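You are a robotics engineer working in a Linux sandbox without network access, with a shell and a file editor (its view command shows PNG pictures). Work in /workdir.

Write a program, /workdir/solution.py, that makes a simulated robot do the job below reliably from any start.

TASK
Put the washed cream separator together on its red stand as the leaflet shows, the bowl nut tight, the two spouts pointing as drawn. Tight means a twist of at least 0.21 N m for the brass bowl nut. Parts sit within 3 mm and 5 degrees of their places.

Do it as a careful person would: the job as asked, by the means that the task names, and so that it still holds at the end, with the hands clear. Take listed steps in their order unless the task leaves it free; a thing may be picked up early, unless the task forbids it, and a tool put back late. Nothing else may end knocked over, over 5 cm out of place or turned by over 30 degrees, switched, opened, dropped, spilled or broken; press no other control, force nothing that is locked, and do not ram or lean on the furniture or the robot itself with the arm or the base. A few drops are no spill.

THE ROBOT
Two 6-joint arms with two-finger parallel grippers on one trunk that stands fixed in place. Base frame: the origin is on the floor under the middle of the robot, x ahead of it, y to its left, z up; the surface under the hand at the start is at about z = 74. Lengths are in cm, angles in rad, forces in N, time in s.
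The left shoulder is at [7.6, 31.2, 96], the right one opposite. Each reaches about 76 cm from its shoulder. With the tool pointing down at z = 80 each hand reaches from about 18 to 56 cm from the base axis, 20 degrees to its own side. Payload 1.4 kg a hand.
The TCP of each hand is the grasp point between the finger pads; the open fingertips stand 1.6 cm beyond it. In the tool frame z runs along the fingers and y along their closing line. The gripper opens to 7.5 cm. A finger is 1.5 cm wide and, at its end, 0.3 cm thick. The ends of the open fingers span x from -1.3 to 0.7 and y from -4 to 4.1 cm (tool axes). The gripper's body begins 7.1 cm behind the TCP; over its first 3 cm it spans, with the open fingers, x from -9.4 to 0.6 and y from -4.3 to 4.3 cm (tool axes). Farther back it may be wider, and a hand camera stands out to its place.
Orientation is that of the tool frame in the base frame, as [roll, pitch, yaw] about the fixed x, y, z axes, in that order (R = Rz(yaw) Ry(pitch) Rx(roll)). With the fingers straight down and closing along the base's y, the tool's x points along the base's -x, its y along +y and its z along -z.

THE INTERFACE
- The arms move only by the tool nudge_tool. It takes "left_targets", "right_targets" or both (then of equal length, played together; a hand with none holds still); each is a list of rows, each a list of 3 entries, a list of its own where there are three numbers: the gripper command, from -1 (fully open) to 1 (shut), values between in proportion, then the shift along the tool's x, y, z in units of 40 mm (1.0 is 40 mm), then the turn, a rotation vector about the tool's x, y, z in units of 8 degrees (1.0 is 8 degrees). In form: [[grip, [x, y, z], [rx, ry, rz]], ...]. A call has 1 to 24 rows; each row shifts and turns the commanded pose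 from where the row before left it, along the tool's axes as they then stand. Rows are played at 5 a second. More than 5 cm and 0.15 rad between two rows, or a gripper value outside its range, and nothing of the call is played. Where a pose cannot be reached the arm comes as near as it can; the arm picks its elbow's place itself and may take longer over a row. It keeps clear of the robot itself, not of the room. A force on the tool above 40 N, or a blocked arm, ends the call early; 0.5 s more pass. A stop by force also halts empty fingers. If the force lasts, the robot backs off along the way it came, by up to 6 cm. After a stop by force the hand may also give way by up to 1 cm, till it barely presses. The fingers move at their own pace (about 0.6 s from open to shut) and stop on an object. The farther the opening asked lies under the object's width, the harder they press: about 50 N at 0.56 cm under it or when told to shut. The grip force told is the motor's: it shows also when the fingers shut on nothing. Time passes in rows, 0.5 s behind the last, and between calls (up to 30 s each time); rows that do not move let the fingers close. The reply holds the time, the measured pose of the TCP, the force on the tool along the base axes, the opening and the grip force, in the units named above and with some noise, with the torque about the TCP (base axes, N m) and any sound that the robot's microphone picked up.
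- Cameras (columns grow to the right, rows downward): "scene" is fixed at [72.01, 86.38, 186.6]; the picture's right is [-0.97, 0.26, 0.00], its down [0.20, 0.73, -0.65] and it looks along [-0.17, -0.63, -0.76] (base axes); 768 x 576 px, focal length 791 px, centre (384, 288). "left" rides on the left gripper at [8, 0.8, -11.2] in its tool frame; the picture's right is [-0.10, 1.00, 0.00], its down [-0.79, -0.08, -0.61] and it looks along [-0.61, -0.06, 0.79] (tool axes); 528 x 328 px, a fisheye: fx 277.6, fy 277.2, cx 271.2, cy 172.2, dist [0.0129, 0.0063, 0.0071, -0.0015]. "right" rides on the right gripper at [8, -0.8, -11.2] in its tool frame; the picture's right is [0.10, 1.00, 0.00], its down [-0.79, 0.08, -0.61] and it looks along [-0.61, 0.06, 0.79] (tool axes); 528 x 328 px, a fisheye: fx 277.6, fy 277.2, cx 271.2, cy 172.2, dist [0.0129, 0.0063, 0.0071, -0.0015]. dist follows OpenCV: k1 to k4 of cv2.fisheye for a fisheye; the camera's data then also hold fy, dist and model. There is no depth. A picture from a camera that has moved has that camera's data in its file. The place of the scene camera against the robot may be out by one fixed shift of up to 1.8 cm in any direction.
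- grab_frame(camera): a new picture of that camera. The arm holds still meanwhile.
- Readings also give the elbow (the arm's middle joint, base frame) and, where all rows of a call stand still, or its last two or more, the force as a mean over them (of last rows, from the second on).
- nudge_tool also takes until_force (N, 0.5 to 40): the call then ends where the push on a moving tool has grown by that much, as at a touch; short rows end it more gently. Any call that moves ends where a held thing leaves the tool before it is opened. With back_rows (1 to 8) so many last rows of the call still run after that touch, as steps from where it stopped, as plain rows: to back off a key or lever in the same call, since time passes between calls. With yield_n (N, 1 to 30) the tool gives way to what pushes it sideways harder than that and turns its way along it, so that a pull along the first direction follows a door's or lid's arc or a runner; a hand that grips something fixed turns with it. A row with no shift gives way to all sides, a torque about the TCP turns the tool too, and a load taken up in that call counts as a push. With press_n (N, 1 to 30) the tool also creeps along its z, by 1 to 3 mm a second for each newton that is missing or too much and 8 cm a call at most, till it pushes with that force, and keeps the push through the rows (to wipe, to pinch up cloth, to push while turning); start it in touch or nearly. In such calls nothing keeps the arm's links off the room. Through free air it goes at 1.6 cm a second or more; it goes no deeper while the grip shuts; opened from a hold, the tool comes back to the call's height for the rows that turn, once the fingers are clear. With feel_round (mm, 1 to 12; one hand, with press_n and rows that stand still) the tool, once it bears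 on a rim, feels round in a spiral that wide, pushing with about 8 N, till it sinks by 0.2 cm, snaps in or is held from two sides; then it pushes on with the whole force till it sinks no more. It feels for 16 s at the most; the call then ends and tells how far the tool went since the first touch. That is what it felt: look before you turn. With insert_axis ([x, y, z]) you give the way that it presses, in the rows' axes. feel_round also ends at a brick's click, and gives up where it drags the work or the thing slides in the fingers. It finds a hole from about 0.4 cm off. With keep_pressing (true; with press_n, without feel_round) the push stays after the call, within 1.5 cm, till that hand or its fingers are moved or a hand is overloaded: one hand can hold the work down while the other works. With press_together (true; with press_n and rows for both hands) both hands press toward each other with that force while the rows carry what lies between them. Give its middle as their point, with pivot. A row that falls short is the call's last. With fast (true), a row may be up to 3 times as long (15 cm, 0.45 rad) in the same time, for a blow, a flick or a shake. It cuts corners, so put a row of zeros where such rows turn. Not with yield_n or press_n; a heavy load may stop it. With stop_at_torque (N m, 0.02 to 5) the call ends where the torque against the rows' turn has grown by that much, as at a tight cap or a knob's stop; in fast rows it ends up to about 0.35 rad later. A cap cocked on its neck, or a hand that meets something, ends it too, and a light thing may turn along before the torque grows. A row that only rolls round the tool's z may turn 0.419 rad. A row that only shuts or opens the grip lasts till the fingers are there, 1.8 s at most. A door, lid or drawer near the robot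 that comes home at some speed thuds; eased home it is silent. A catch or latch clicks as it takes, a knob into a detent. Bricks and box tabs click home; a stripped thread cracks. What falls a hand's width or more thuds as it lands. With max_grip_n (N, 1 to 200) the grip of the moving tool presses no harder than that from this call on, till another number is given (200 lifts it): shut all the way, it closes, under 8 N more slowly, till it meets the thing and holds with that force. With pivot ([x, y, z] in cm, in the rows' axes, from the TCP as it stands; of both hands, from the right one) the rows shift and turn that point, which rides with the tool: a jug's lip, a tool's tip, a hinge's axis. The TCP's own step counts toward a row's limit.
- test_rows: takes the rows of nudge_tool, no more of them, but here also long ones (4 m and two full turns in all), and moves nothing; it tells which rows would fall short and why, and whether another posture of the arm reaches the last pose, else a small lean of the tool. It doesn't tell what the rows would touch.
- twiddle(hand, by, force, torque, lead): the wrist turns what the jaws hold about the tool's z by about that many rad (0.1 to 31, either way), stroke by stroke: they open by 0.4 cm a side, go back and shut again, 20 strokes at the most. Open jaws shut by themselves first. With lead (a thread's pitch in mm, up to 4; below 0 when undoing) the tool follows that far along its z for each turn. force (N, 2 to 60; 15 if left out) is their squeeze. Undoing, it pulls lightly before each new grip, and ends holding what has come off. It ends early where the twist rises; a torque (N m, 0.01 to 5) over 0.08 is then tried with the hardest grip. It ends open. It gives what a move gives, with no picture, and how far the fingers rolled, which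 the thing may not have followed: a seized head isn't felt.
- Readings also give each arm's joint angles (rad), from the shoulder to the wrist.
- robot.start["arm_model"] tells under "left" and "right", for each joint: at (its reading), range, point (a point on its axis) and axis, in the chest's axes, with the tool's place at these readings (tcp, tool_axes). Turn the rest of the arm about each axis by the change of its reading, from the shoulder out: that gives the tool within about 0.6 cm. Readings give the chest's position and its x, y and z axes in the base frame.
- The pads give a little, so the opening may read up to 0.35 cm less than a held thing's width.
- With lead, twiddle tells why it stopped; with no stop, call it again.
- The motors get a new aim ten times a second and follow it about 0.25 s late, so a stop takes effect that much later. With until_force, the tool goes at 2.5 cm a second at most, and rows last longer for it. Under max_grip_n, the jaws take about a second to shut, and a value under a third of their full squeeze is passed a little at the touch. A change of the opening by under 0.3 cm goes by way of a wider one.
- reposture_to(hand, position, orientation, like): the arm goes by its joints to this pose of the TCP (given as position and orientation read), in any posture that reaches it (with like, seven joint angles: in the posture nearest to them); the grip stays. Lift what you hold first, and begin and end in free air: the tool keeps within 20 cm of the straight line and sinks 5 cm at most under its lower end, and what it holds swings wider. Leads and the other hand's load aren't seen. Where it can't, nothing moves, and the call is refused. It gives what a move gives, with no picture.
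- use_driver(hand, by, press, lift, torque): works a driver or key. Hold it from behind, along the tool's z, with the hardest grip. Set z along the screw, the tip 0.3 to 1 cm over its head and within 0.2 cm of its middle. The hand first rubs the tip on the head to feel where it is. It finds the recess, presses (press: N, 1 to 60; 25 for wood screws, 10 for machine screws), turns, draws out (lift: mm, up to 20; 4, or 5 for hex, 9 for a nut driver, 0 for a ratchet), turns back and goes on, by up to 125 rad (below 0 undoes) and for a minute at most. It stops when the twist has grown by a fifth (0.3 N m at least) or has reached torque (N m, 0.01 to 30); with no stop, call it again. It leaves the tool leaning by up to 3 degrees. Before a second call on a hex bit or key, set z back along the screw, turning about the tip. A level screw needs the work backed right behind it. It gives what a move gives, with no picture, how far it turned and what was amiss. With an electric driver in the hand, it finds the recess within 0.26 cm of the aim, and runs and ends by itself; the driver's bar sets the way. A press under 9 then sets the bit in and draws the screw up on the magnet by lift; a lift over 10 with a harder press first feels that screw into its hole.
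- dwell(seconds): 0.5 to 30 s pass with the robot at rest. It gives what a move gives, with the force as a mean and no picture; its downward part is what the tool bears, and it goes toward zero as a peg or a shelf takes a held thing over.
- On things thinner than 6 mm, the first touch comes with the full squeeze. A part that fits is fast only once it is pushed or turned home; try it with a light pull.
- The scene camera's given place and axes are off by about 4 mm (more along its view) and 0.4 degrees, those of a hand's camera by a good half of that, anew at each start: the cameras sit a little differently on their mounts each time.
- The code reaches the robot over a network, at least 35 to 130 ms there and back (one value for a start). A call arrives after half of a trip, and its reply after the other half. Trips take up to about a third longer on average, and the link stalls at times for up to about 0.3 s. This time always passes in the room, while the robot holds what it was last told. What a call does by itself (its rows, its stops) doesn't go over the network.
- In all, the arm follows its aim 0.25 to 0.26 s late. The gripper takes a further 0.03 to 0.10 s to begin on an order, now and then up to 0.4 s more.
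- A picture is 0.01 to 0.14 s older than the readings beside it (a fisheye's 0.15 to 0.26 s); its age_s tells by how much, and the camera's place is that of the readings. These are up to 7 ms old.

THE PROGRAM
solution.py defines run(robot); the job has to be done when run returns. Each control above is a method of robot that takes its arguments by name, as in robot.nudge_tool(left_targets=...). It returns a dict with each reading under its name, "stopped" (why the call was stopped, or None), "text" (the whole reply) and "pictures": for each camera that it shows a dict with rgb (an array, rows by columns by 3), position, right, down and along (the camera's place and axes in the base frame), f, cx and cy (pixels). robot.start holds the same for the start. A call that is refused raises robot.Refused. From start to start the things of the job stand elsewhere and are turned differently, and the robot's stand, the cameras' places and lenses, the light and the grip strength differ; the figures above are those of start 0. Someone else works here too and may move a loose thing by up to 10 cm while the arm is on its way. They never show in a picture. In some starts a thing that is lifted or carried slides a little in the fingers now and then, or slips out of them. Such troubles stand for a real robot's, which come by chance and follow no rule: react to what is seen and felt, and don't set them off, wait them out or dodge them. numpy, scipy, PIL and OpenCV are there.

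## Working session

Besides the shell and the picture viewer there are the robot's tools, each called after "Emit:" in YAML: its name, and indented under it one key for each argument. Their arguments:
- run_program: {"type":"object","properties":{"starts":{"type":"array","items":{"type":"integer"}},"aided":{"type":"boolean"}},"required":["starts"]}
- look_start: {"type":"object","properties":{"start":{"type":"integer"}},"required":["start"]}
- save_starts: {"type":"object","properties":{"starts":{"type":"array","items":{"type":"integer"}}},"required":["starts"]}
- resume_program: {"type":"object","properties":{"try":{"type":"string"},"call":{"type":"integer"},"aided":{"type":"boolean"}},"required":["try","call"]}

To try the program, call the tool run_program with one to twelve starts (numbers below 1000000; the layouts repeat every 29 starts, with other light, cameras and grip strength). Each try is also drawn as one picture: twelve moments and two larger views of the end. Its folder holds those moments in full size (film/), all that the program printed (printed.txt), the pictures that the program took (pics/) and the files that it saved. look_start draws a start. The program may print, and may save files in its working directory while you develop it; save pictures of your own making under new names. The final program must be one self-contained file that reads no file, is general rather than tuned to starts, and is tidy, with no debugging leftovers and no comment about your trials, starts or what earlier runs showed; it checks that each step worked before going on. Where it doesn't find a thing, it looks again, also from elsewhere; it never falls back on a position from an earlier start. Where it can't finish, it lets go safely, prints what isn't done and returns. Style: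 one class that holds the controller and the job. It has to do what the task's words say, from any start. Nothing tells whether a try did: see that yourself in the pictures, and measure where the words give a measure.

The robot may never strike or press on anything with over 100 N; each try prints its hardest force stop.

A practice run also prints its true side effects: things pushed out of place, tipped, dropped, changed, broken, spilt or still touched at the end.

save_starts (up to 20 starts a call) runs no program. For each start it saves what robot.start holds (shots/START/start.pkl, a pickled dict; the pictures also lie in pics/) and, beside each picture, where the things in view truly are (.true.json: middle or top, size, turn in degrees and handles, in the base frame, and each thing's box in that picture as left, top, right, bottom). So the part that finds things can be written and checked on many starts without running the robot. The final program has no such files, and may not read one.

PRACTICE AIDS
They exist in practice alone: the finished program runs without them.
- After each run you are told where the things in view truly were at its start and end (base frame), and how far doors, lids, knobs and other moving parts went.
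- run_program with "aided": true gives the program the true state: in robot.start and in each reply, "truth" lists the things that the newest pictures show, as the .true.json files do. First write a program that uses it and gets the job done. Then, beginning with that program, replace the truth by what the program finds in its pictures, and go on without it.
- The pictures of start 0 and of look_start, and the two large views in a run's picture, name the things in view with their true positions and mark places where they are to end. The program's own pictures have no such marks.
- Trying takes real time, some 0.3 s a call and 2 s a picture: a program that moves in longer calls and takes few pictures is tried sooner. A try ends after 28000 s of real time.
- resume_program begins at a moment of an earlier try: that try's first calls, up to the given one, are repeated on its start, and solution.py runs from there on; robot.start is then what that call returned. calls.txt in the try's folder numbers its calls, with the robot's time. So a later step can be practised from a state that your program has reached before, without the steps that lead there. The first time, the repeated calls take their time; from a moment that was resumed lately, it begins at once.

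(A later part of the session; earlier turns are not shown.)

```bash
cd /workdir; cat src/a_geom.py src/b_vision.py
```

```text
"""Puts the cream separator together on its red stand.

Every part is a turned shape of known profile. Its outline is fitted to the edges in the
pictures, and one Kalman filter holds the places of the parts together with the errors of
the arms and cameras. Lengths are in cm, angles in rad; poses are 4 x 4 matrices.
"""
from collections import Counter
from copy import copy
from functools import partial
from itertools import product
from types import SimpleNamespace as Record

import cv2
import numpy as np
from scipy.spatial import ConvexHull
from scipy.spatial.distance import cdist
from scipy.spatial.transform import Rotation

UP = np.array([0.0, 0.0, 1.0])
DEG = np.pi / 180
TABLE = 74.0
HANDS = ("left", "right")
SIDE = {"left": 1, "right": -1}
OTHER = {"left": "right", "right": "left"}
SPOT_GRID = (60, 140)
SPOTS = np.mgrid[20:80, -80:60, TABLE:TABLE + 1].reshape(3, -1).T


# ---------------------------------------------------------------- poses

def vector(*parts):
    """Puts numbers, or arrays of the first one's shape, side by side along a new last axis."""
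    out = np.empty(np.shape(parts[0]) + (len(parts),))
    for k, part in enumerate(parts):
        out[..., k] = part
    return out


def dot(a, b):
    return np.einsum("...i,...i", a, b)


def cross(a, b):
    x, y, z, u, v, w = a[..., 0], a[..., 1], a[..., 2], b[..., 0], b[..., 1], b[..., 2]
    return vector(y * w - z * v, z * u - x * w, x * v - y * u)


def norm(v):
    return np.sqrt(dot(v, v))


def unit(v):
    return v / (norm(v)[..., None] + 1e-12)


def wrap(angle):
    return (angle + np.pi) % (2 * np.pi) - np.pi


def heading(angle):
    """The level unit vector at this azimuth."""
    return vector(np.cos(angle), np.sin(angle), 0)


def azimuth(v):
    return np.arctan2(v[..., 1], v[..., 0])


def spin(turn):
    return Rotation.from_rotvec(turn).as_matrix()


def pose(place=(0, 0, 0), axes=np.eye(3)):
    place = np.asarray(place, float)
    out = np.zeros(np.broadcast(place[..., 0], axes[..., 0, 0]).shape + (4, 4))
    out[..., :3, :3], out[..., :3, 3], out[..., 3, 3] = axes, place, 1
    return out


def inverse(frame):
    return np.linalg.inv(frame)


def transform(frame, points):
    return np.atleast_2d(points) @ np.swapaxes(frame[..., :3, :3], -1, -2) + frame[..., None, :3, 3]


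def stepped(frame, step):
    """The pose shifted by step[:3] and turned about its own origin by step[3:]."""
    return pose(frame[..., :3, 3] + step[..., :3], spin(step[..., 3:]) @ frame[..., :3, :3])


def step_between(start, end):
    turn = Rotation.from_matrix(end[..., :3, :3] @ np.swapaxes(start[..., :3, :3], -1, -2))
    return np.concatenate([end[..., :3, 3] - start[..., :3, 3], turn.as_rotvec()], -1)


def raised(frame, height):
    return pose(height * UP) @ frame


def lean(frame):
    """The angle between a part's axis and the vertical."""
    return np.arccos(np.clip(frame[2, 2], -1, 1))


def turned_about(frame, centre, angle):
    """The pose turned about the vertical through centre."""
    return pose(centre, spin(np.multiply.outer(angle, UP))) @ pose(-centre) @ frame


def level_gap(a, b):
    return norm((a - b)[..., :2])


def gap_to_spheres(points, centres, radii):
    """How far each point is from the nearest of these spheres, up to 9 cm."""
    low, high = centres.min(0) - np.max(radii), centres.max(0) + np.max(radii)
    gaps = np.full(points.shape[:-1], 9.0)
    near = norm(points - np.clip(points, low, high)) < 9
    gaps[near] = (cdist(points[near], centres) - radii).min(1, initial=9)
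    return gaps


def line(start, end):
    """Closely spaced poses along the straight way between two poses."""
    return stepped(start, np.linspace(0, 1, 25)[:, None] * step_between(start, end))


def leg_length(leg):
    """The length of a way, with a turn of one radian counting as 12 cm."""
    steps = step_between(leg[:-1], leg[1:])
    return norm(steps * [1, 1, 1, 12, 12, 12]).sum()


def bearing_of(tool):
    return azimuth(tool[..., :3, 1]) - np.pi / 2


def tool_axes(bearing, tilt):
    """Fingers that close level and lean from straight down by tilt towards bearing."""
    bearing, tilt = np.broadcast_arrays(np.asarray(bearing, float), np.asarray(tilt, float))
    along = np.sin(tilt)[..., None] * heading(bearing) - np.cos(tilt)[..., None] * UP
    across = heading(bearing + np.pi / 2)
    return vector(cross(across, along), across, along)


# ---------------------------------------------------------------- the arms

SHOULDER, UPPER_ARM, FOREARM, WRIST, HAND, TCP_OFFSET = 2.0, 26.4, 25.23, 7.38, 16.64, 4.42
JOINT_LOW = np.array([-2.55, -1.53, 0.0, -1.295, -1.53, -2.059])
JOINT_HIGH = np.array([2.55, 2.05, 2.81, 1.776, 1.53, 2.059])


def arm_base(hand):
    return np.array([6.0, 30.0 * SIDE[hand], 96.0])


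def joints_for(hand, tool):
    """Swing, shoulder, elbow, wrist pitch, wrist yaw and roll for a pose, and the spare reach."""
    x, z = tool[..., :3, 0], tool[..., :3, 2]
    knuckle = tool[..., :3, 3] - TCP_OFFSET * x - HAND * z - arm_base(hand)
    swing = azimuth(knuckle)
    out, across = heading(swing), heading(swing + np.pi / 2)
    pitch = wrap(np.arctan2(dot(z, out), z[..., 2]) - 2) + 2
    reach = np.hypot(knuckle[..., 0], knuckle[..., 1]) - SHOULDER - WRIST * np.sin(pitch)
    rise = knuckle[..., 2] - WRIST * np.cos(pitch)
    span = np.hypot(reach, rise)
    elbow = np.arccos(np.clip((span ** 2 - UPPER_ARM ** 2 - FOREARM ** 2) / (2 * UPPER_ARM * FOREARM), -1, 1))
    shoulder = np.arctan2(reach, rise) - np.arctan2(FOREARM * np.sin(elbow), UPPER_ARM + FOREARM * np.cos(elbow))
    unrolled = np.cos(pitch)[..., None] * out - np.sin(pitch)[..., None] * UP
    roll = np.arctan2(dot(x, cross(z, unrolled)), dot(x, unrolled))
    yaw = np.arcsin(np.clip(dot(z, across), -1, 1))
    return vector(swing, shoulder, elbow, pitch - shoulder - elbow, yaw, roll), UPPER_ARM + FOREARM - span


def arm_chain(hand, joints):
    """The tool's pose, and the places of shoulder, elbow, wrist and knuckle."""
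    out, across = heading(joints[..., 0]), heading(joints[..., 0] + np.pi / 2)
    places, slope = [arm_base(hand) + SHOULDER * out], 0
    for k, length in enumerate((UPPER_ARM, FOREARM, WRIST)):
        slope = slope + joints[..., k + 1, None]
        link = np.sin(slope) * out + np.cos(slope) * UP
        places.append(places[-1] + length * link)
    yaw, roll = joints[..., 4:5], joints[..., 5:6]
    z = np.cos(yaw) * link + np.sin(yaw) * across
    unrolled = cross(across, link)
    x = np.cos(roll) * unrolled + np.sin(roll) * cross(z, unrolled)
    return pose(places[-1] + HAND * z + TCP_OFFSET * x, vector(x, cross(z, x), z)), places


def joint_errors(hand, joints, errors):
    """How far the joints stand from their readings.

    errors holds six fixed offsets, six rates of sag under the arm's weight, and a shift of the
    tool. The joints' share of that shift grows as the elbow straightens.
    """
    tool, (shoulder, elbow, wrist, knuckle) = arm_chain(hand, joints)
    masses = [(1.2, (shoulder + elbow) / 2), (0.9, (elbow + wrist) / 2), (0.4, knuckle),
              (0.7, knuckle + 7 * tool[..., :3, 2])]
    across = heading(joints[..., 0] + np.pi / 2)
    axes = [across, across, across, cross(across, unit(knuckle - wrist))]
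    loads = np.zeros(joints.shape)
    for k, (hinge, axis) in enumerate(zip((shoulder, elbow, wrist, knuckle), axes)):
        lever = sum(mass * (centre - hinge) for mass, centre in masses[k:])
        loads[..., k + 1] = dot(cross(lever, -0.0981 * UP), axis)
    share = wrap(joints_for(hand, pose(1e-3 * errors[..., 12:15]) @ tool)[0] - joints) / 1e-3
    share -= share[..., 2:3] / (1 + (joints[..., 2:3] / 0.09) ** 2) * np.array([0, -0.5, 1, -0.5, 0, 0])
    return errors[..., :6] + errors[..., 6:12] * loads + share


# The finger's cross-sections as (z, x of its back, thickness), and the hand behind it as spheres.
FINGER_SECTIONS = ((1.45, -.5, .3), (.7, -1.2, .4), (-.2, -2, .55), (-1.2, -3, .8), (-2.3, -4, 1.1),
                   (-3.3, -5.1, 1.5), (-4.4, -6.7, 2), (-6, -9.6, 2.7))
PALM_SPHERES = ([(x, y, -7.5, 1.6) for x in (-8, -5.6, -3.2, -.8) for y in (-3, 0, 3)]
                + [(-4.4, 0, z, 3.2) for z in (-10.5, -13.5, -16.6)] + [(-8, 0, -9.6, 1.9)]
                + [(x, 0, -11.6, 1.1) for x in (0, 2, 4, 6)])
PLATFORM = np.array([(-8, -43.5, 60), (17.8, 43.5, 87.5)])


def arm_spheres(hand, tool, opening):
    """Centres and radii of spheres that fill fingers, hand, camera, wrist and arm, and which are fingers."""
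    fingers = [(x, side * (opening + thick) / 2, z, thick / 2) for z, back, thick in FINGER_SECTIONS for side in (-1, 1)
               for x in np.linspace(0.55 - thick / 2, back + thick / 2, round((0.55 - back) / max(thick, 0.8)) + 1)]
    spheres = np.array(fingers + PALM_SPHERES + [(8, 0.8 * SIDE[hand], -11.6, 1.7)])
    joints = joints_for(hand, tool)[0]
    shoulder, elbow, wrist, knuckle = arm_chain(hand, joints)[1]
    motor = knuckle - 6.3 * cross(heading(joints[..., 0] + np.pi / 2), unit(knuckle - wrist))
    links = ([motor] + [wrist + share * (elbow - wrist) for share in np.linspace(0, 1, 6)]
             + [elbow + share * (shoulder - elbow) for share in np.linspace(0.2, 0.8, 4)])
    centres = np.concatenate([transform(tool, spheres[:, :3]), np.stack(links, -2)], -2)
    radii = np.r_[spheres[:, 3], [4.5] * len(links)]
    return centres, radii, np.arange(len(radii)) < len(fingers)


def sweep(hand, start, end):
    """Closely spaced poses along the way between two poses that follows the arm's swing."""
    base, ends = arm_base(hand), np.array([start, end])
    swings = azimuth(ends[:, :3, 3] - base)
    bearings = swings + wrap(bearing_of(ends) - swings)
    shares = np.linspace(0, 1, 25)
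    places = transform(pose(axes=spin(-swings[:, None] * UP)), (ends[:, :3, 3] - base)[:, None])[:, 0]
    path = line(*pose(places, spin(-bearings[:, None] * UP) @ ends[:, :3, :3]))
    swung, turned = (spin(np.interp(shares, (0, 1), angles)[:, None] * UP) for angles in (swings, bearings))
    return pose(base + (swung @ path[:, :3, 3:])[..., 0], turned @ path[:, :3, :3])


def closeness(gap, least, ample):
    """0 for an ample gap, 1 for the least one that will do, and more below that."""
    return np.maximum((ample - gap) / (ample - least), 0)


def crowding(centres, radii, other_arm):
    """How close each set of spheres comes to the other arm."""
    places, sizes, _ = other_arm
    return closeness(gap_to_spheres(centres, places, sizes) - radii, 0.5, 4).max(-1, initial=0)


def penalty(risk):
    return risk ** 2 + 20 * np.maximum(risk - 1, 0)

# ---------------------------------------------------------------- shapes

def turned(*profile):
    """A solid of revolution; its (radius, height) profile runs out along the foot, up and in again."""
    profile = np.array(profile, float)
    sides = np.roll(profile, -1, 0) - profile
    bends = np.abs(wrap(azimuth(sides) - azimuth(np.roll(sides, 1, 0))))
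    rims = np.flatnonzero((bends > 35 * DEG) & (profile[:, 0] > 0.25))
    filled = np.zeros((int(20 * profile[:, 1].max()) + 320, int(20 * profile[:, 0].max()) + 160), np.uint8)
    cv2.fillPoly(filled, [np.int32(np.round(20 * profile + [0, 160]))], 1)
    gaps = (cv2.distanceTransform(1 - filled, cv2.DIST_L2, 0) - cv2.distanceTransform(filled, cv2.DIST_L2, 0)) / 20
    return Record(profile=profile, sides=sides, rims=rims, radius=profile[:, 0].max(), height=profile[:, 1].max(),
                  gaps=gaps)


def gap_to(shape, radii, heights):
    """How far points at these radii and heights are from a solid, up to 8 cm."""
    rows, columns = shape.gaps.shape
    return shape.gaps[np.clip(20 * heights + 160.5, 0, rows - 1).astype(int),
                      np.minimum(20 * radii + 0.5, columns - 1).astype(int)]


SHAPES = {
    "stand": turned((0, 0), (6.9, 0), (6.9, .68), (6.46, .6), (5.78, 6.2), (5.74, 6.55), (5.56, 6.82), (5.26, 6.95),
                    (4.5, 6.97), (4.51, 7.5), (3.99, 7.53), (4, 6.98), (1.4, 6.97), (1.4, 7.76), (.33, 7.76),
                    (.33, 8.5), (.24, 8.72), (0, 8.8)),
    "base": turned((0, 0), (3.5, 0), (3.5, .83), (2.8, .82), (2.8, 1.19), (.6, 1.2), (.6, 8.26), (.41, 8.81),
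                   (.31, 8.81), (.31, 7), (0, 7)),
    "ring": turned((2.9, .02), (3.25, .02), (3.25, .46), (2.9, .46)),
    "holder": turned((0, 0), (2.7, 0), (1.44, 1.8), (.89, 1.8), (.88, 4.3), (.8, 4.6), (.63, 4.6), (.63, 1), (0, 1)),
    "silver disc": turned((0, 0), (2.7, 0), (1.46, 1.83), (.92, 1.83), (.92, .2), (0, .2)),
    "brass disc": turned((0, 0), (2.7, 0), (1.44, 1.8), (1.24, 1.8), (1.24, 2.8), (.94, 2.8), (.94, .2), (0, .2)),
    "hood": turned((0, 0), (3.2, 0), (3.2, 2.94), (1.69, 5.18), (1.69, 6), (.6, 6), (.6, 4), (0, 4)),
    "nut": turned((.62, 0), (1.39, 0), (1.39, 1.3), (.62, 1.3)),
    "white spout": turned((4.7, 0), (5, 0), (5, 4.55), (5.8, 4.55), (5.8, 6.6), (5.5, 6.6), (5.5, 4.8), (4.2, 4.8),
                          (4.2, 5.45), (3.9, 5.5), (3.9, 4.5), (4.7, 4.5)),
    "yellow spout": turned((2.6, 0), (5.2, 0), (5.2, .62), (5.8, .62), (5.79, 4), (5.46, 4), (5.48, .9), (2.9, .92),
                           (2.9, 1.5), (2.6, 1.5)),
    "chamber": turned((0, 0), (5.2, 0), (5.2, .62), (5.8, .62), (5.8, 3.58), (5.46, 3.58), (5.46, 1.02), (3.1, 1.02),
                      (3.1, 1.68), (2.78, 1.58), (2.76, 1.02), (0, 1.02)),
    "float": turned((0, 0), (2.38, 0), (2.57, .17), (2.6, 1.79), (2.42, 2), (0, 2)),
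    "tank": turned((0, 0), (5.2, 0), (5.2, .6), (5.7, .6), (7.35, 2.58), (7.52, 3), (8.54, 8.36), (8.25, 8.47),
                   (7.24, 3.07), (7.07, 2.69), (5.44, 1.05), (1.1, 1.05), (1.1, 2.85), (.72, 2.85), (.6, 2.6),
                   (.6, .9), (0, .9)),
    "plug": turned((0, 0), (.55, 0), (.55, 7.6), (1.08, 7.6), (1.08, 9.5), (0, 9.5)),
}

# What some parts lie on when they are laid out: a peg of the drying board, its socket, or two rails.
PEG = turned((0, 0), (4.6, 0), (4.6, 1.3), (1.1, 1.3), (1.1, 4.3), (.7, 4.3), (.7, 5.2), (0, 5.2))
RESTS = {"silver disc": PEG, "brass disc": PEG,
         "plug": turned((0, 0), (4.6, 0), (4.6, 1.3), (1.05, 1.3), (1.05, 4.1), (0, 4.1)),
         "ring": turned((0, 0), (4.5, 0), (4.5, 1.1), (0, 1.1))}

# A spout's pipe: points along its axis, and its radius.
PIPES = {"white spout": (np.linspace((6.4, 0, 5.55), (11.2, 0, 4.95), 12), 0.78),
         "yellow spout": (np.linspace((6.4, 0, 2.15), (11.2, 0, 1.5), 12), 0.7)}

# The ranges of redness, blueness and lightness against the table.
COLOURS = {
    "grey": ((.09, .19), (.07, .24), (-.8, 2)), "brass": ((.22, .52), (-1.6, -.35), (-1.2, 2)),
    "blue": ((-.8, -.12), (.35, 1), (-1.2, 1)), "orange": ((.6, 1.3), (-1, -.2), (-.8, 1)),
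    "red": ((.45, 1.6), (0, .45), (-1.8, .3)), "black": ((0, .3), (-.02, .4), (-3, -.55)),
    "white": ((.08, .2), (0, .24), (-.15, 2)), "table": ((-.02, .02), (-.03, .03), (-.6, .4)),
}
LOOKS = {kind: Record(colour=colour, foot=foot) for kind, colour, foot in (
    ("stand", "red", 0), ("chamber", "blue", 0), ("yellow spout", "brass", 0), ("tank", "grey", 0),
< truncated lines 328-366 >
... behind_convex(PALM_FACES, points, eye)
    for mirror in np.array([(1, 1, 1), (1, -1, 1)]):
        pad = np.array([0, width / 2, 0])
        hidden |= behind_convex(FINGER_FACES, points * mirror - pad, eye * mirror - pad)
    return hidden


def divide(lengths, spacing, least):
    """Cuts lines of these lengths into pieces: for the middle of each piece, its line and its share of that line."""
    counts = np.maximum(least, (lengths / spacing).astype(int))
    lines = np.repeat(np.arange(len(counts)), counts)
    return lines, (np.arange(len(lines)) + 0.5 - (np.cumsum(counts) - counts)[lines]) / counts[lines]


def turned_outline(shape, eye, spacing):
    """Points along the rims and silhouette that the eye sees, with their directions, in the solid's frame."""
    rims, turns = divide(2 * np.pi * shape.profile[shape.rims, 0], spacing, 8)
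    steep = np.flatnonzero((shape.sides[:, 1] >= 0.25) & (shape.profile[:, 0] > 0))
    (radii, heights), (widenings, rises) = shape.profile[steep].T, shape.sides[steep].T
    cosines = (radii + widenings / rises * (eye[2] - heights)) / (np.hypot(eye[0], eye[1]) + 1e-6)
    sides, shares = divide(np.repeat(np.hypot(widenings, rises), 2), spacing, np.repeat(np.abs(cosines) < 1, 2))
    grazing = np.abs(cosines[sides // 2]) < 1
    sides, shares, signs = sides[grazing] // 2, shares[grazing, None], 2 * (sides[grazing] % 2) - 1
    outs = heading(azimuth(eye) + np.r_[2 * np.pi * turns, signs * np.arccos(cosines[sides])])
    profile = np.vstack([shape.profile[shape.rims[rims]], shape.profile[steep[sides]] + shares * shape.sides[steep[sides]]])
    slopes = unit(shape.sides[steep[sides]])
    points = profile[:, :1] * outs + profile[:, 1:] * UP
    directions = np.vstack([cross(UP, outs[:len(rims)]), slopes[:, :1] * outs[len(rims):] + slopes[:, 1:] * UP])
    seen = ~behind_turned(shape, points + 0.02 * outs * (directions[:, 2:] != 0), eye)
    return points[seen], directions[seen]


def mark_outline(kind, eyes):
    """The mark that shows which way a thing faces: the stand's label or a spout's pipe, both along its x.

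    For each eye, gives its outline with directions, points on it and points beside it, in the thing's frame.
    """
    if kind == "stand":
        def on_side(angles, heights):
            return (6.75 - 0.107 * heights)[:, None] * heading(angles * DEG) + heights[:, None] * UP
        ends, heights = np.repeat([-1.0, 1.0], 12), np.tile(np.linspace(3.3, 5, 12), 2)
        mark = [on_side(33.5 * ends, heights), np.tile(UP, (24, 1)), on_side(ends * np.tile([31, 29, 15], 8), heights),
                on_side(ends * np.tile([36, 38, 42], 8), heights)]
        return np.broadcast_to(np.array(mark)[:, None], (4, len(eyes), 24, 3))
    axis, radius = PIPES[kind]
    axis, along = np.vstack([axis, axis]), unit(axis[-1] - axis[0])
    aside = radius * unit(cross(along, eyes[:, None] - axis)) * np.repeat([-1, 1], 12)[:, None]
    return np.array([axis + aside, along + 0 * aside, axis + 0.5 * aside, axis + 1.6 * aside])


def finger_outline(width):
    points, directions = [], []
    for line in FINGER_LINES:
        for start, end in zip(line, line[1:]):
            count = int(norm(end - start) / 0.15)
            shares = (np.arange(count)[:, None] + 0.5) / count
            for mirror in np.array([(1, 1, 1), (1, -1, 1)]):
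                points.append((start + shares * (end - start) + [0, width / 2, 0]) * mirror)
                directions.append(np.tile(unit(end - start) * mirror, (count, 1)))
    return np.vstack(points), np.vstack(directions)


# ---------------------------------------------------------------- pictures

def picture_pose(picture):
    axes = np.array([picture["right"], picture["down"], picture["along"]]).T
    return pose(picture["position"], Rotation.from_matrix(axes).as_matrix())


def make_view(picture):
    """A picture with its lens, its tones evened out, and its edge strength in eight directions."""
    tones = np.sqrt(picture["rgb"].astype(np.float32) + 4)
    tones *= 10 / np.median(tones)
    soft = cv2.GaussianBlur(tones, (0, 0), 1.0)
    dx, dy = cv2.Sobel(soft, cv2.CV_32F, 1, 0) / 8, cv2.Sobel(soft, cv2.CV_32F, 0, 1) / 8
    xx, xy, yy = dot(dx, dx), dot(dx, dy), dot(dy, dy)
    slopes = np.array([np.sqrt(np.abs(c * c * xx + 2 * c * s * xy + s * s * yy))
                       for c, s, _ in heading(np.arange(8) * np.pi / 8).tolist()])
    edges = np.uint8(255.5 - 51 / (np.maximum(slopes - np.roll(slopes, 4, 0), 0) + 0.2))
    return Record(rgb=picture["rgb"], tones=cv2.GaussianBlur(tones, (0, 0), 0.6), edges=edges,
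                  size=np.array(tones.shape[1::-1]), focal=np.array([picture["f"], picture.get("fy", picture["f"])]),
                  centre=np.array([picture["cx"], picture["cy"]]) - 0.5, fisheye=picture.get("dist"),
                  given=picture_pose(picture), pose=picture_pose(picture), colours={}, fits={}, found={})


def seen(view, thing):
    """True if the view showed the thing, False if it was missing there, None if it was out of sight."""
    return view.found.get(thing.slot.start)


def project(view, points):
    x, y, z = view.pose[:3, :3].T @ (points - view.pose[:3, 3]).reshape(-1, 3).T
    if view.fisheye is None:
        scale = 1 / np.maximum(z, 1e-3)
    else:
        off_axis = np.sqrt(x * x + y * y) + 1e-9
        angle = np.minimum(np.arctan2(off_axis, z), 1.5)
        scale = angle * np.polyval([*view.fisheye[::-1], 1], angle ** 2) / off_axis
    pixels = vector(x * scale * view.focal[0] + view.centre[0], y * scale * view.focal[1] + view.centre[1])
    return pixels.reshape(*points.shape[:-1], 2)


def in_picture(view, pixels, border=4):
    return ((pixels > border) & (pixels < view.size - 1 - border)).all(-1)


def sample(image, pixels):
    """The image between its pixels; pixels is a table of (column, row)."""
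    return cv2.remap(image, pixels.astype(np.float32), None, cv2.INTER_LINEAR, borderMode=cv2.BORDER_REPLICATE)


def edge_strength(view, pixels, normals):
    direction = np.round(azimuth(normals) * 8 / np.pi).astype(int) % 8
    column, row = (np.clip(pixels[..., k] + 0.5, 0, view.size[k] - 1).astype(int) for k in (0, 1))
    return view.edges.take((direction * view.size[1] + row) * view.size[0] + column) / 255


def outline_in(view, points, directions):
    """Where an outline falls in the picture, its normals there, and how its pixels follow a shift."""
    pixels, *shifted = project(view, points + 0.01 * np.eye(4, 3, -1)[:, None])
    flow = (vector(*shifted) - pixels[..., None]) / 0.01
    along = unit(np.einsum("nij,nj->ni", flow, directions))
    return pixels, along[:, ::-1] * [-1, 1], flow


def nearest_edges(view, pixels, normals, width):
    """How far along each normal the likeliest edge lies, and how clear it is (0 to 1)."""
    offsets = np.arange(-width - 1, width + 1.01, 0.5)
    line = pixels[:, None] + normals[:, None] * offsets[:, None]
    along = (normals[:, ::-1] * [-1, 1])[:, None]
    tones = sum(sample(view.tones, line + k * along) for k in (-1, 0, 1)) / 3
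    slope = norm(tones[:, 2:] - tones[:, :-2])
    left, middle, right, offsets = slope[:, :-2], slope[:, 1:-1], slope[:, 2:], offsets[2:-2]
    merit = ((middle >= right) & (middle > left)) * middle / (middle + 0.4) * np.exp(-1.4 * (offsets / width) ** 2)
    best = np.arange(len(pixels)), merit.argmax(1)
    left, middle, right, found = left[best], middle[best], right[best], merit[best] > 0
    distance = offsets[best[1]] + 0.25 * (left - right) / np.minimum(left - 2 * middle + right, -1e-6)
    return distance * found, found * middle ** 2 / (middle ** 2 + 0.09)


def body_flow(view, points, directions, origin):
    """An outline's pixels and normals, and how they follow a shift of the body and a turn about its origin."""
    pixels, normals, flow = outline_in(view, points, directions)
    flow = np.concatenate([flow, cross((points - origin)[:, None], flow)], -1)
    return pixels, normals, flow, np.einsum("ni,nij->nj", normals, flow)


def best_step(view, points, directions, origin, spread):
    """The step within the given covariance that lays an outline best onto the picture's edges."""
    thin = slice(None, None, max(1, len(points) // 100))
    pixels, normals, flow, slopes = body_flow(view, points[thin], directions[thin], origin)
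    root = np.linalg.cholesky(spread)
    gains, axes = np.linalg.eigh(root.T @ slopes.T @ slopes @ root / len(slopes))
    counts = np.minimum(2.5 * np.sqrt(np.maximum(gains[2:], 0)), (2, 5, 14, 20)).astype(int)
    grid = np.stack(np.meshgrid(*[np.arange(-n, n + 1) * 3 / (n + 0.5) for n in counts]), -1).reshape(-1, 4)
    grid = grid[(grid ** 2).sum(1) < 10]
    steps = grid @ (root @ axes[:, 2:]).T
    moved = pixels + (steps @ flow.reshape(-1, 6).T).reshape(len(steps), -1, 2)
    return steps[np.argmax(60 * edge_strength(view, moved, normals).mean(1) - 0.5 * (grid ** 2).sum(1))]


def fit_outline(view, trace, start, spread):
    """Fits a body's pose to the picture, from a guess and its covariance; None if too little shows.

    trace(pose) gives the body's visible outline. The score is the share of it that lies on edges.
    """
    points, directions = trace(start)
    if len(points) < 16:
        return None
    stiffness = np.linalg.inv(spread)
    step = best_step(view, points, directions, start[:3, 3], spread)
    for widths in ((4, 4, 3), (2.5, 2, 1.5)):
        traced = stepped(start, step)
        points, directions = trace(traced)
        if len(points) < 16:
            return None
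        for width in widths:
            found = stepped(start, step)
            since = found @ inverse(traced)
            pixels, normals, _, slopes = body_flow(view, transform(since, points), directions @ since[:3, :3].T,
                                                   found[:3, 3])
            distance, clarity = nearest_edges(view, pixels, normals, width)
            weights = clarity / (1 + (distance / (0.3 * width)) ** 2) / (0.15 + len(points) / 400)
            covariance = np.linalg.inv(stiffness + slopes.T @ (slopes * weights[:, None]))
            step = step + covariance @ (slopes.T @ (weights * distance) - stiffness @ step)
    score = np.mean(edge_strength(view, pixels, normals) * np.exp(-0.5 * (distance / 0.8) ** 2) * (clarity > 0))
    return Record(pose=stepped(start, step), step=step, covariance=covariance, score=score, points=len(points),
                  surprise=step @ stiffness @ step)


def tints(view):
    """Redness, blueness and lightness of each pixel against those of the green table."""
    logs = np.log(cv2.GaussianBlur(view.rgb.astype(np.float32), (0, 0), 0.8) + 6)
    values = np.stack([logs[..., 0] - logs[..., 1], logs[..., 2] - logs[..., 1], logs[..., 1]], -1)
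    pixels = project(view, np.mgrid[25:70, -45:45, TABLE:TABLE + 1].reshape(3, -1).T)
    table = sample(values, pixels[None])[0][in_picture(view, pixels)]
    green = table[(table[:, 0] < -0.02) & (table[:, 1] < -0.05)]
    if len(green) < 50:
        return values - np.float32([-0.14, -0.22, np.median(values[..., 2])])
    alike = norm((green[:, None] - green[::10]) * [1, 1, 0.15]) < 0.05
    return values - np.median(green[alike[:, alike.sum(0).argmax()]], 0)


def colour_map(view, colour):
    """How well each pixel fits the colour, from 0 to 1."""
    if not view.colours:
        view.tints = tints(view)
    if colour not in view.colours:
        low, high = np.float32(COLOURS[colour]).T
        beyond = np.maximum(np.maximum(low - view.tints, view.tints - high), 0) / np.float32([0.05, 0.05, 0.2])
        view.colours[colour] = np.uint8(255 * np.exp(-0.5 * dot(beyond, beyond)) + 0.5)
    return np.float32(view.colours[colour]) / 255


def surface_points(shape, count):
    """Points spread evenly over a solid."""
    areas = np.r_[0, np.cumsum(norm(shape.sides) * (shape.profile + shape.sides / 2)[:, 0])]
    marks = np.interp((np.arange(count) + 0.5) / count, areas / areas[-1], np.arange(len(areas)))
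    radius, height = (shape.profile[marks.astype(int)] + (marks % 1)[:, None] * shape.sides[marks.astype(int)]).T
    return radius[:, None] * heading(2.4 * np.arange(count)) + height[:, None] * UP


def outer_points(kind):
    """Points over a part, its rims and its pipe."""
    shape = SHAPES[kind]
    rims = [radius * heading(np.arange(12) * np.pi / 6) + height * UP
            for radius, height in shape.profile[[1, shape.profile[:, 0].argmax()]]]
    return np.vstack([surface_points(shape, 30), *rims, *PIPES.get(kind, ())[:1]])


def colour_share(view, colours, places, points):
    return np.concatenate([sample(colours, project(view, part[:, None] + points)).mean(1)
                           for part in np.array_split(places, len(places) // 9999 + 1)])


def likeness(view, colours, shape, places):
    """How much the picture looks like this solid standing at each of these neighbouring places."""
    eye = view.pose[:3, 3] - places.mean(0)
    inside, right, turns = 0.95 * surface_points(shape, 40), unit(cross(UP, eye)), np.arange(6)[:, None, None]
    beside = (inside + 0.7 * (np.cos(turns) * right + np.sin(turns) * cross(unit(eye), right))).reshape(-1, 3)
    beside = np.vstack([beside[~behind_turned(shape, 2 * beside - eye, eye)], (shape.radius + 1) * right])
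    beside = beside[::max(1, len(beside) // 24)]
    points, directions = turned_outline(shape, eye, max(0.2, shape.radius / 5))
    normals = outline_in(view, points + places.mean(0), directions)[1]
    pixels = project(view, places[:, None] + points)
    edges = (edge_strength(view, pixels, normals) * in_picture(view, pixels)).mean(1)
    return edges + 0.4 * (colour_share(view, colours, places, inside) - colour_share(view, colours, places, beside))


def likely_places(view, kind, foot, is_free):
    """The free places within reach where the picture looks like a thing of this kind, the likeliest first."""
    shape, colours = SHAPES[kind], colour_map(view, LOOKS[kind].colour)
    grid = np.mgrid[10:92:0.9, -100:85:0.9, :1].reshape(3, -1).T + (TABLE + foot) * UP
    grid = grid[(np.hypot(grid[:, 0] - 6, np.abs(grid[:, 1]) - 30) < 86) & is_free(grid)
                & in_picture(view, project(view, grid + shape.height / 2 * UP))
                & (norm(grid - view.pose[:3, 3]) < view.focal[0] / 3.9)]
    if not len(grid):
        return []
    inside = colour_share(view, colours, grid, 0.8 * surface_points(shape, 16))
    around = colour_share(view, colours, grid, (shape.radius + 1.5) * heading(np.arange(12) * np.pi / 6))
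    grid = grid[(inside > 0.3) & (around < inside + 0.1) & (around < 0.8)]
    blocks, fine = (grid[:, :2] // 4.5) @ [100, 1], np.mgrid[-0.3:0.4:0.3, -0.3:0.4:0.3, :1].reshape(3, -1).T
    found = []
    for block in np.unique(blocks):
        places = (grid[blocks == block, None] + fine).reshape(-1, 3)
        merits = likeness(view, colours, shape, places)
        found.append(Record(merit=merits.max(), place=places[merits.argmax()]))
    return sorted(found, key=lambda find: -find.merit)
```

```bash
cd /workdir; sed -n 62,112p src/b_vision.py
```

```text
    "blue": ((-.8, -.12), (.35, 1), (-1.2, 1)), "orange": ((.6, 1.3), (-1, -.2), (-.8, 1)),
    "red": ((.45, 1.6), (0, .45), (-1.8, .3)), "black": ((0, .3), (-.02, .4), (-3, -.55)),
    "white": ((.08, .2), (0, .24), (-.15, 2)), "table": ((-.02, .02), (-.03, .03), (-.6, .4)),
}
LOOKS = {kind: Record(colour=colour, foot=foot) for kind, colour, foot in (
    ("stand", "red", 0), ("chamber", "blue", 0), ("yellow spout", "brass", 0), ("tank", "grey", 0),
    ("white spout", "grey", 0), ("float", "orange", 0), ("brass disc", "brass", 2.8), ("base", "grey", 0),
    ("hood", "grey", 0), ("silver disc", "grey", 2.8), ("holder", "grey", 0), ("ring", "black", 1.4),
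    ("plug", "black", 1.7), ("nut", "brass", 0))}

# One finger as (x, outward from its pad, z) in tool axes: the lines that its camera sees, and its bulk.
FINGER_LINES = (np.array([(-3.18, 0, -2.2), (-2.02, 0, -.3), (-.32, 0, 1.65)]),
                np.array([(.6, .31, .98), (.65, .49, -.3), (.7, .68, -1.5), (.75, 1.39, -3.3), (.8, 1.95, -4.8)]))
FINGER_FACES = ConvexHull([(.7, -.1, 1.75), (-.45, -.1, 1.75), (.7, .4, 1.75), (-2.2, -.1, -.2), (-6, -.1, -5),
                           (.9, -.1, -5), (.9, 2.2, -5), (-3, 2.2, -5)]).equations
PALM_FACES = ConvexHull([(x, y, z) for x in (-9.4, 1.2) for y in (-6.5, 6.5) for z in (-8, -4.6)]).equations


def behind_turned(shape, points, eye):
    """Whether the solid stands between each point and the eye, all in its own frame."""
    length = norm(eye - points)[:, None]
    way = (eye - points) / length
    rise = np.where(np.abs(shape.sides[:, 1]) < 1e-3, 1e-3, shape.sides[:, 1])
    slope = shape.sides[:, 0] / rise
    radius, growth = shape.profile[:, 0] + slope * (points[:, 2:] - shape.profile[:, 1]), slope * way[:, 2:]
    a = (way[:, :2] ** 2).sum(1, keepdims=True) - growth ** 2 + 1e-12
    b = (points[:, :2] * way[:, :2]).sum(1, keepdims=True) - radius * growth
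    square = b * b - a * ((points[:, :2] ** 2).sum(1, keepdims=True) - radius ** 2)
    t = (np.array([-1, 1])[:, None, None] * np.sqrt(np.maximum(square, 0)) - b) / a
    share = (points[:, 2:] + t * way[:, 2:] - shape.profile[:, 1]) / rise
    return ((square > 0) & (t > 0.06) & (t < length) & (share >= 0) & (share <= 1)).any((0, 2))


def behind_convex(faces, points, eye):
    start = points @ faces[:, :3].T + faces[:, 3]
    end = faces[:, :3] @ eye + faces[:, 3]
    crossing = start / np.where(np.abs(start - end) < 1e-9, 1e-9, start - end)
    enter = np.where(start > end, crossing, 0).max(1)
    leave = np.where(start > end, 1, crossing).min(1)
    return np.maximum(enter, 0) < np.minimum(leave, 1)


def behind_gripper(width, points, eye):
    """Whether palm or fingers hide points given in tool axes."""
    hidden = behind_convex(PALM_FACES, points, eye)
    for mirror in np.array([(1, 1, 1), (1, -1, 1)]):
        pad = np.array([0, width / 2, 0])
        hidden |= behind_convex(FINGER_FACES, points * mirror - pad, eye * mirror - pad)
    return hidden
```

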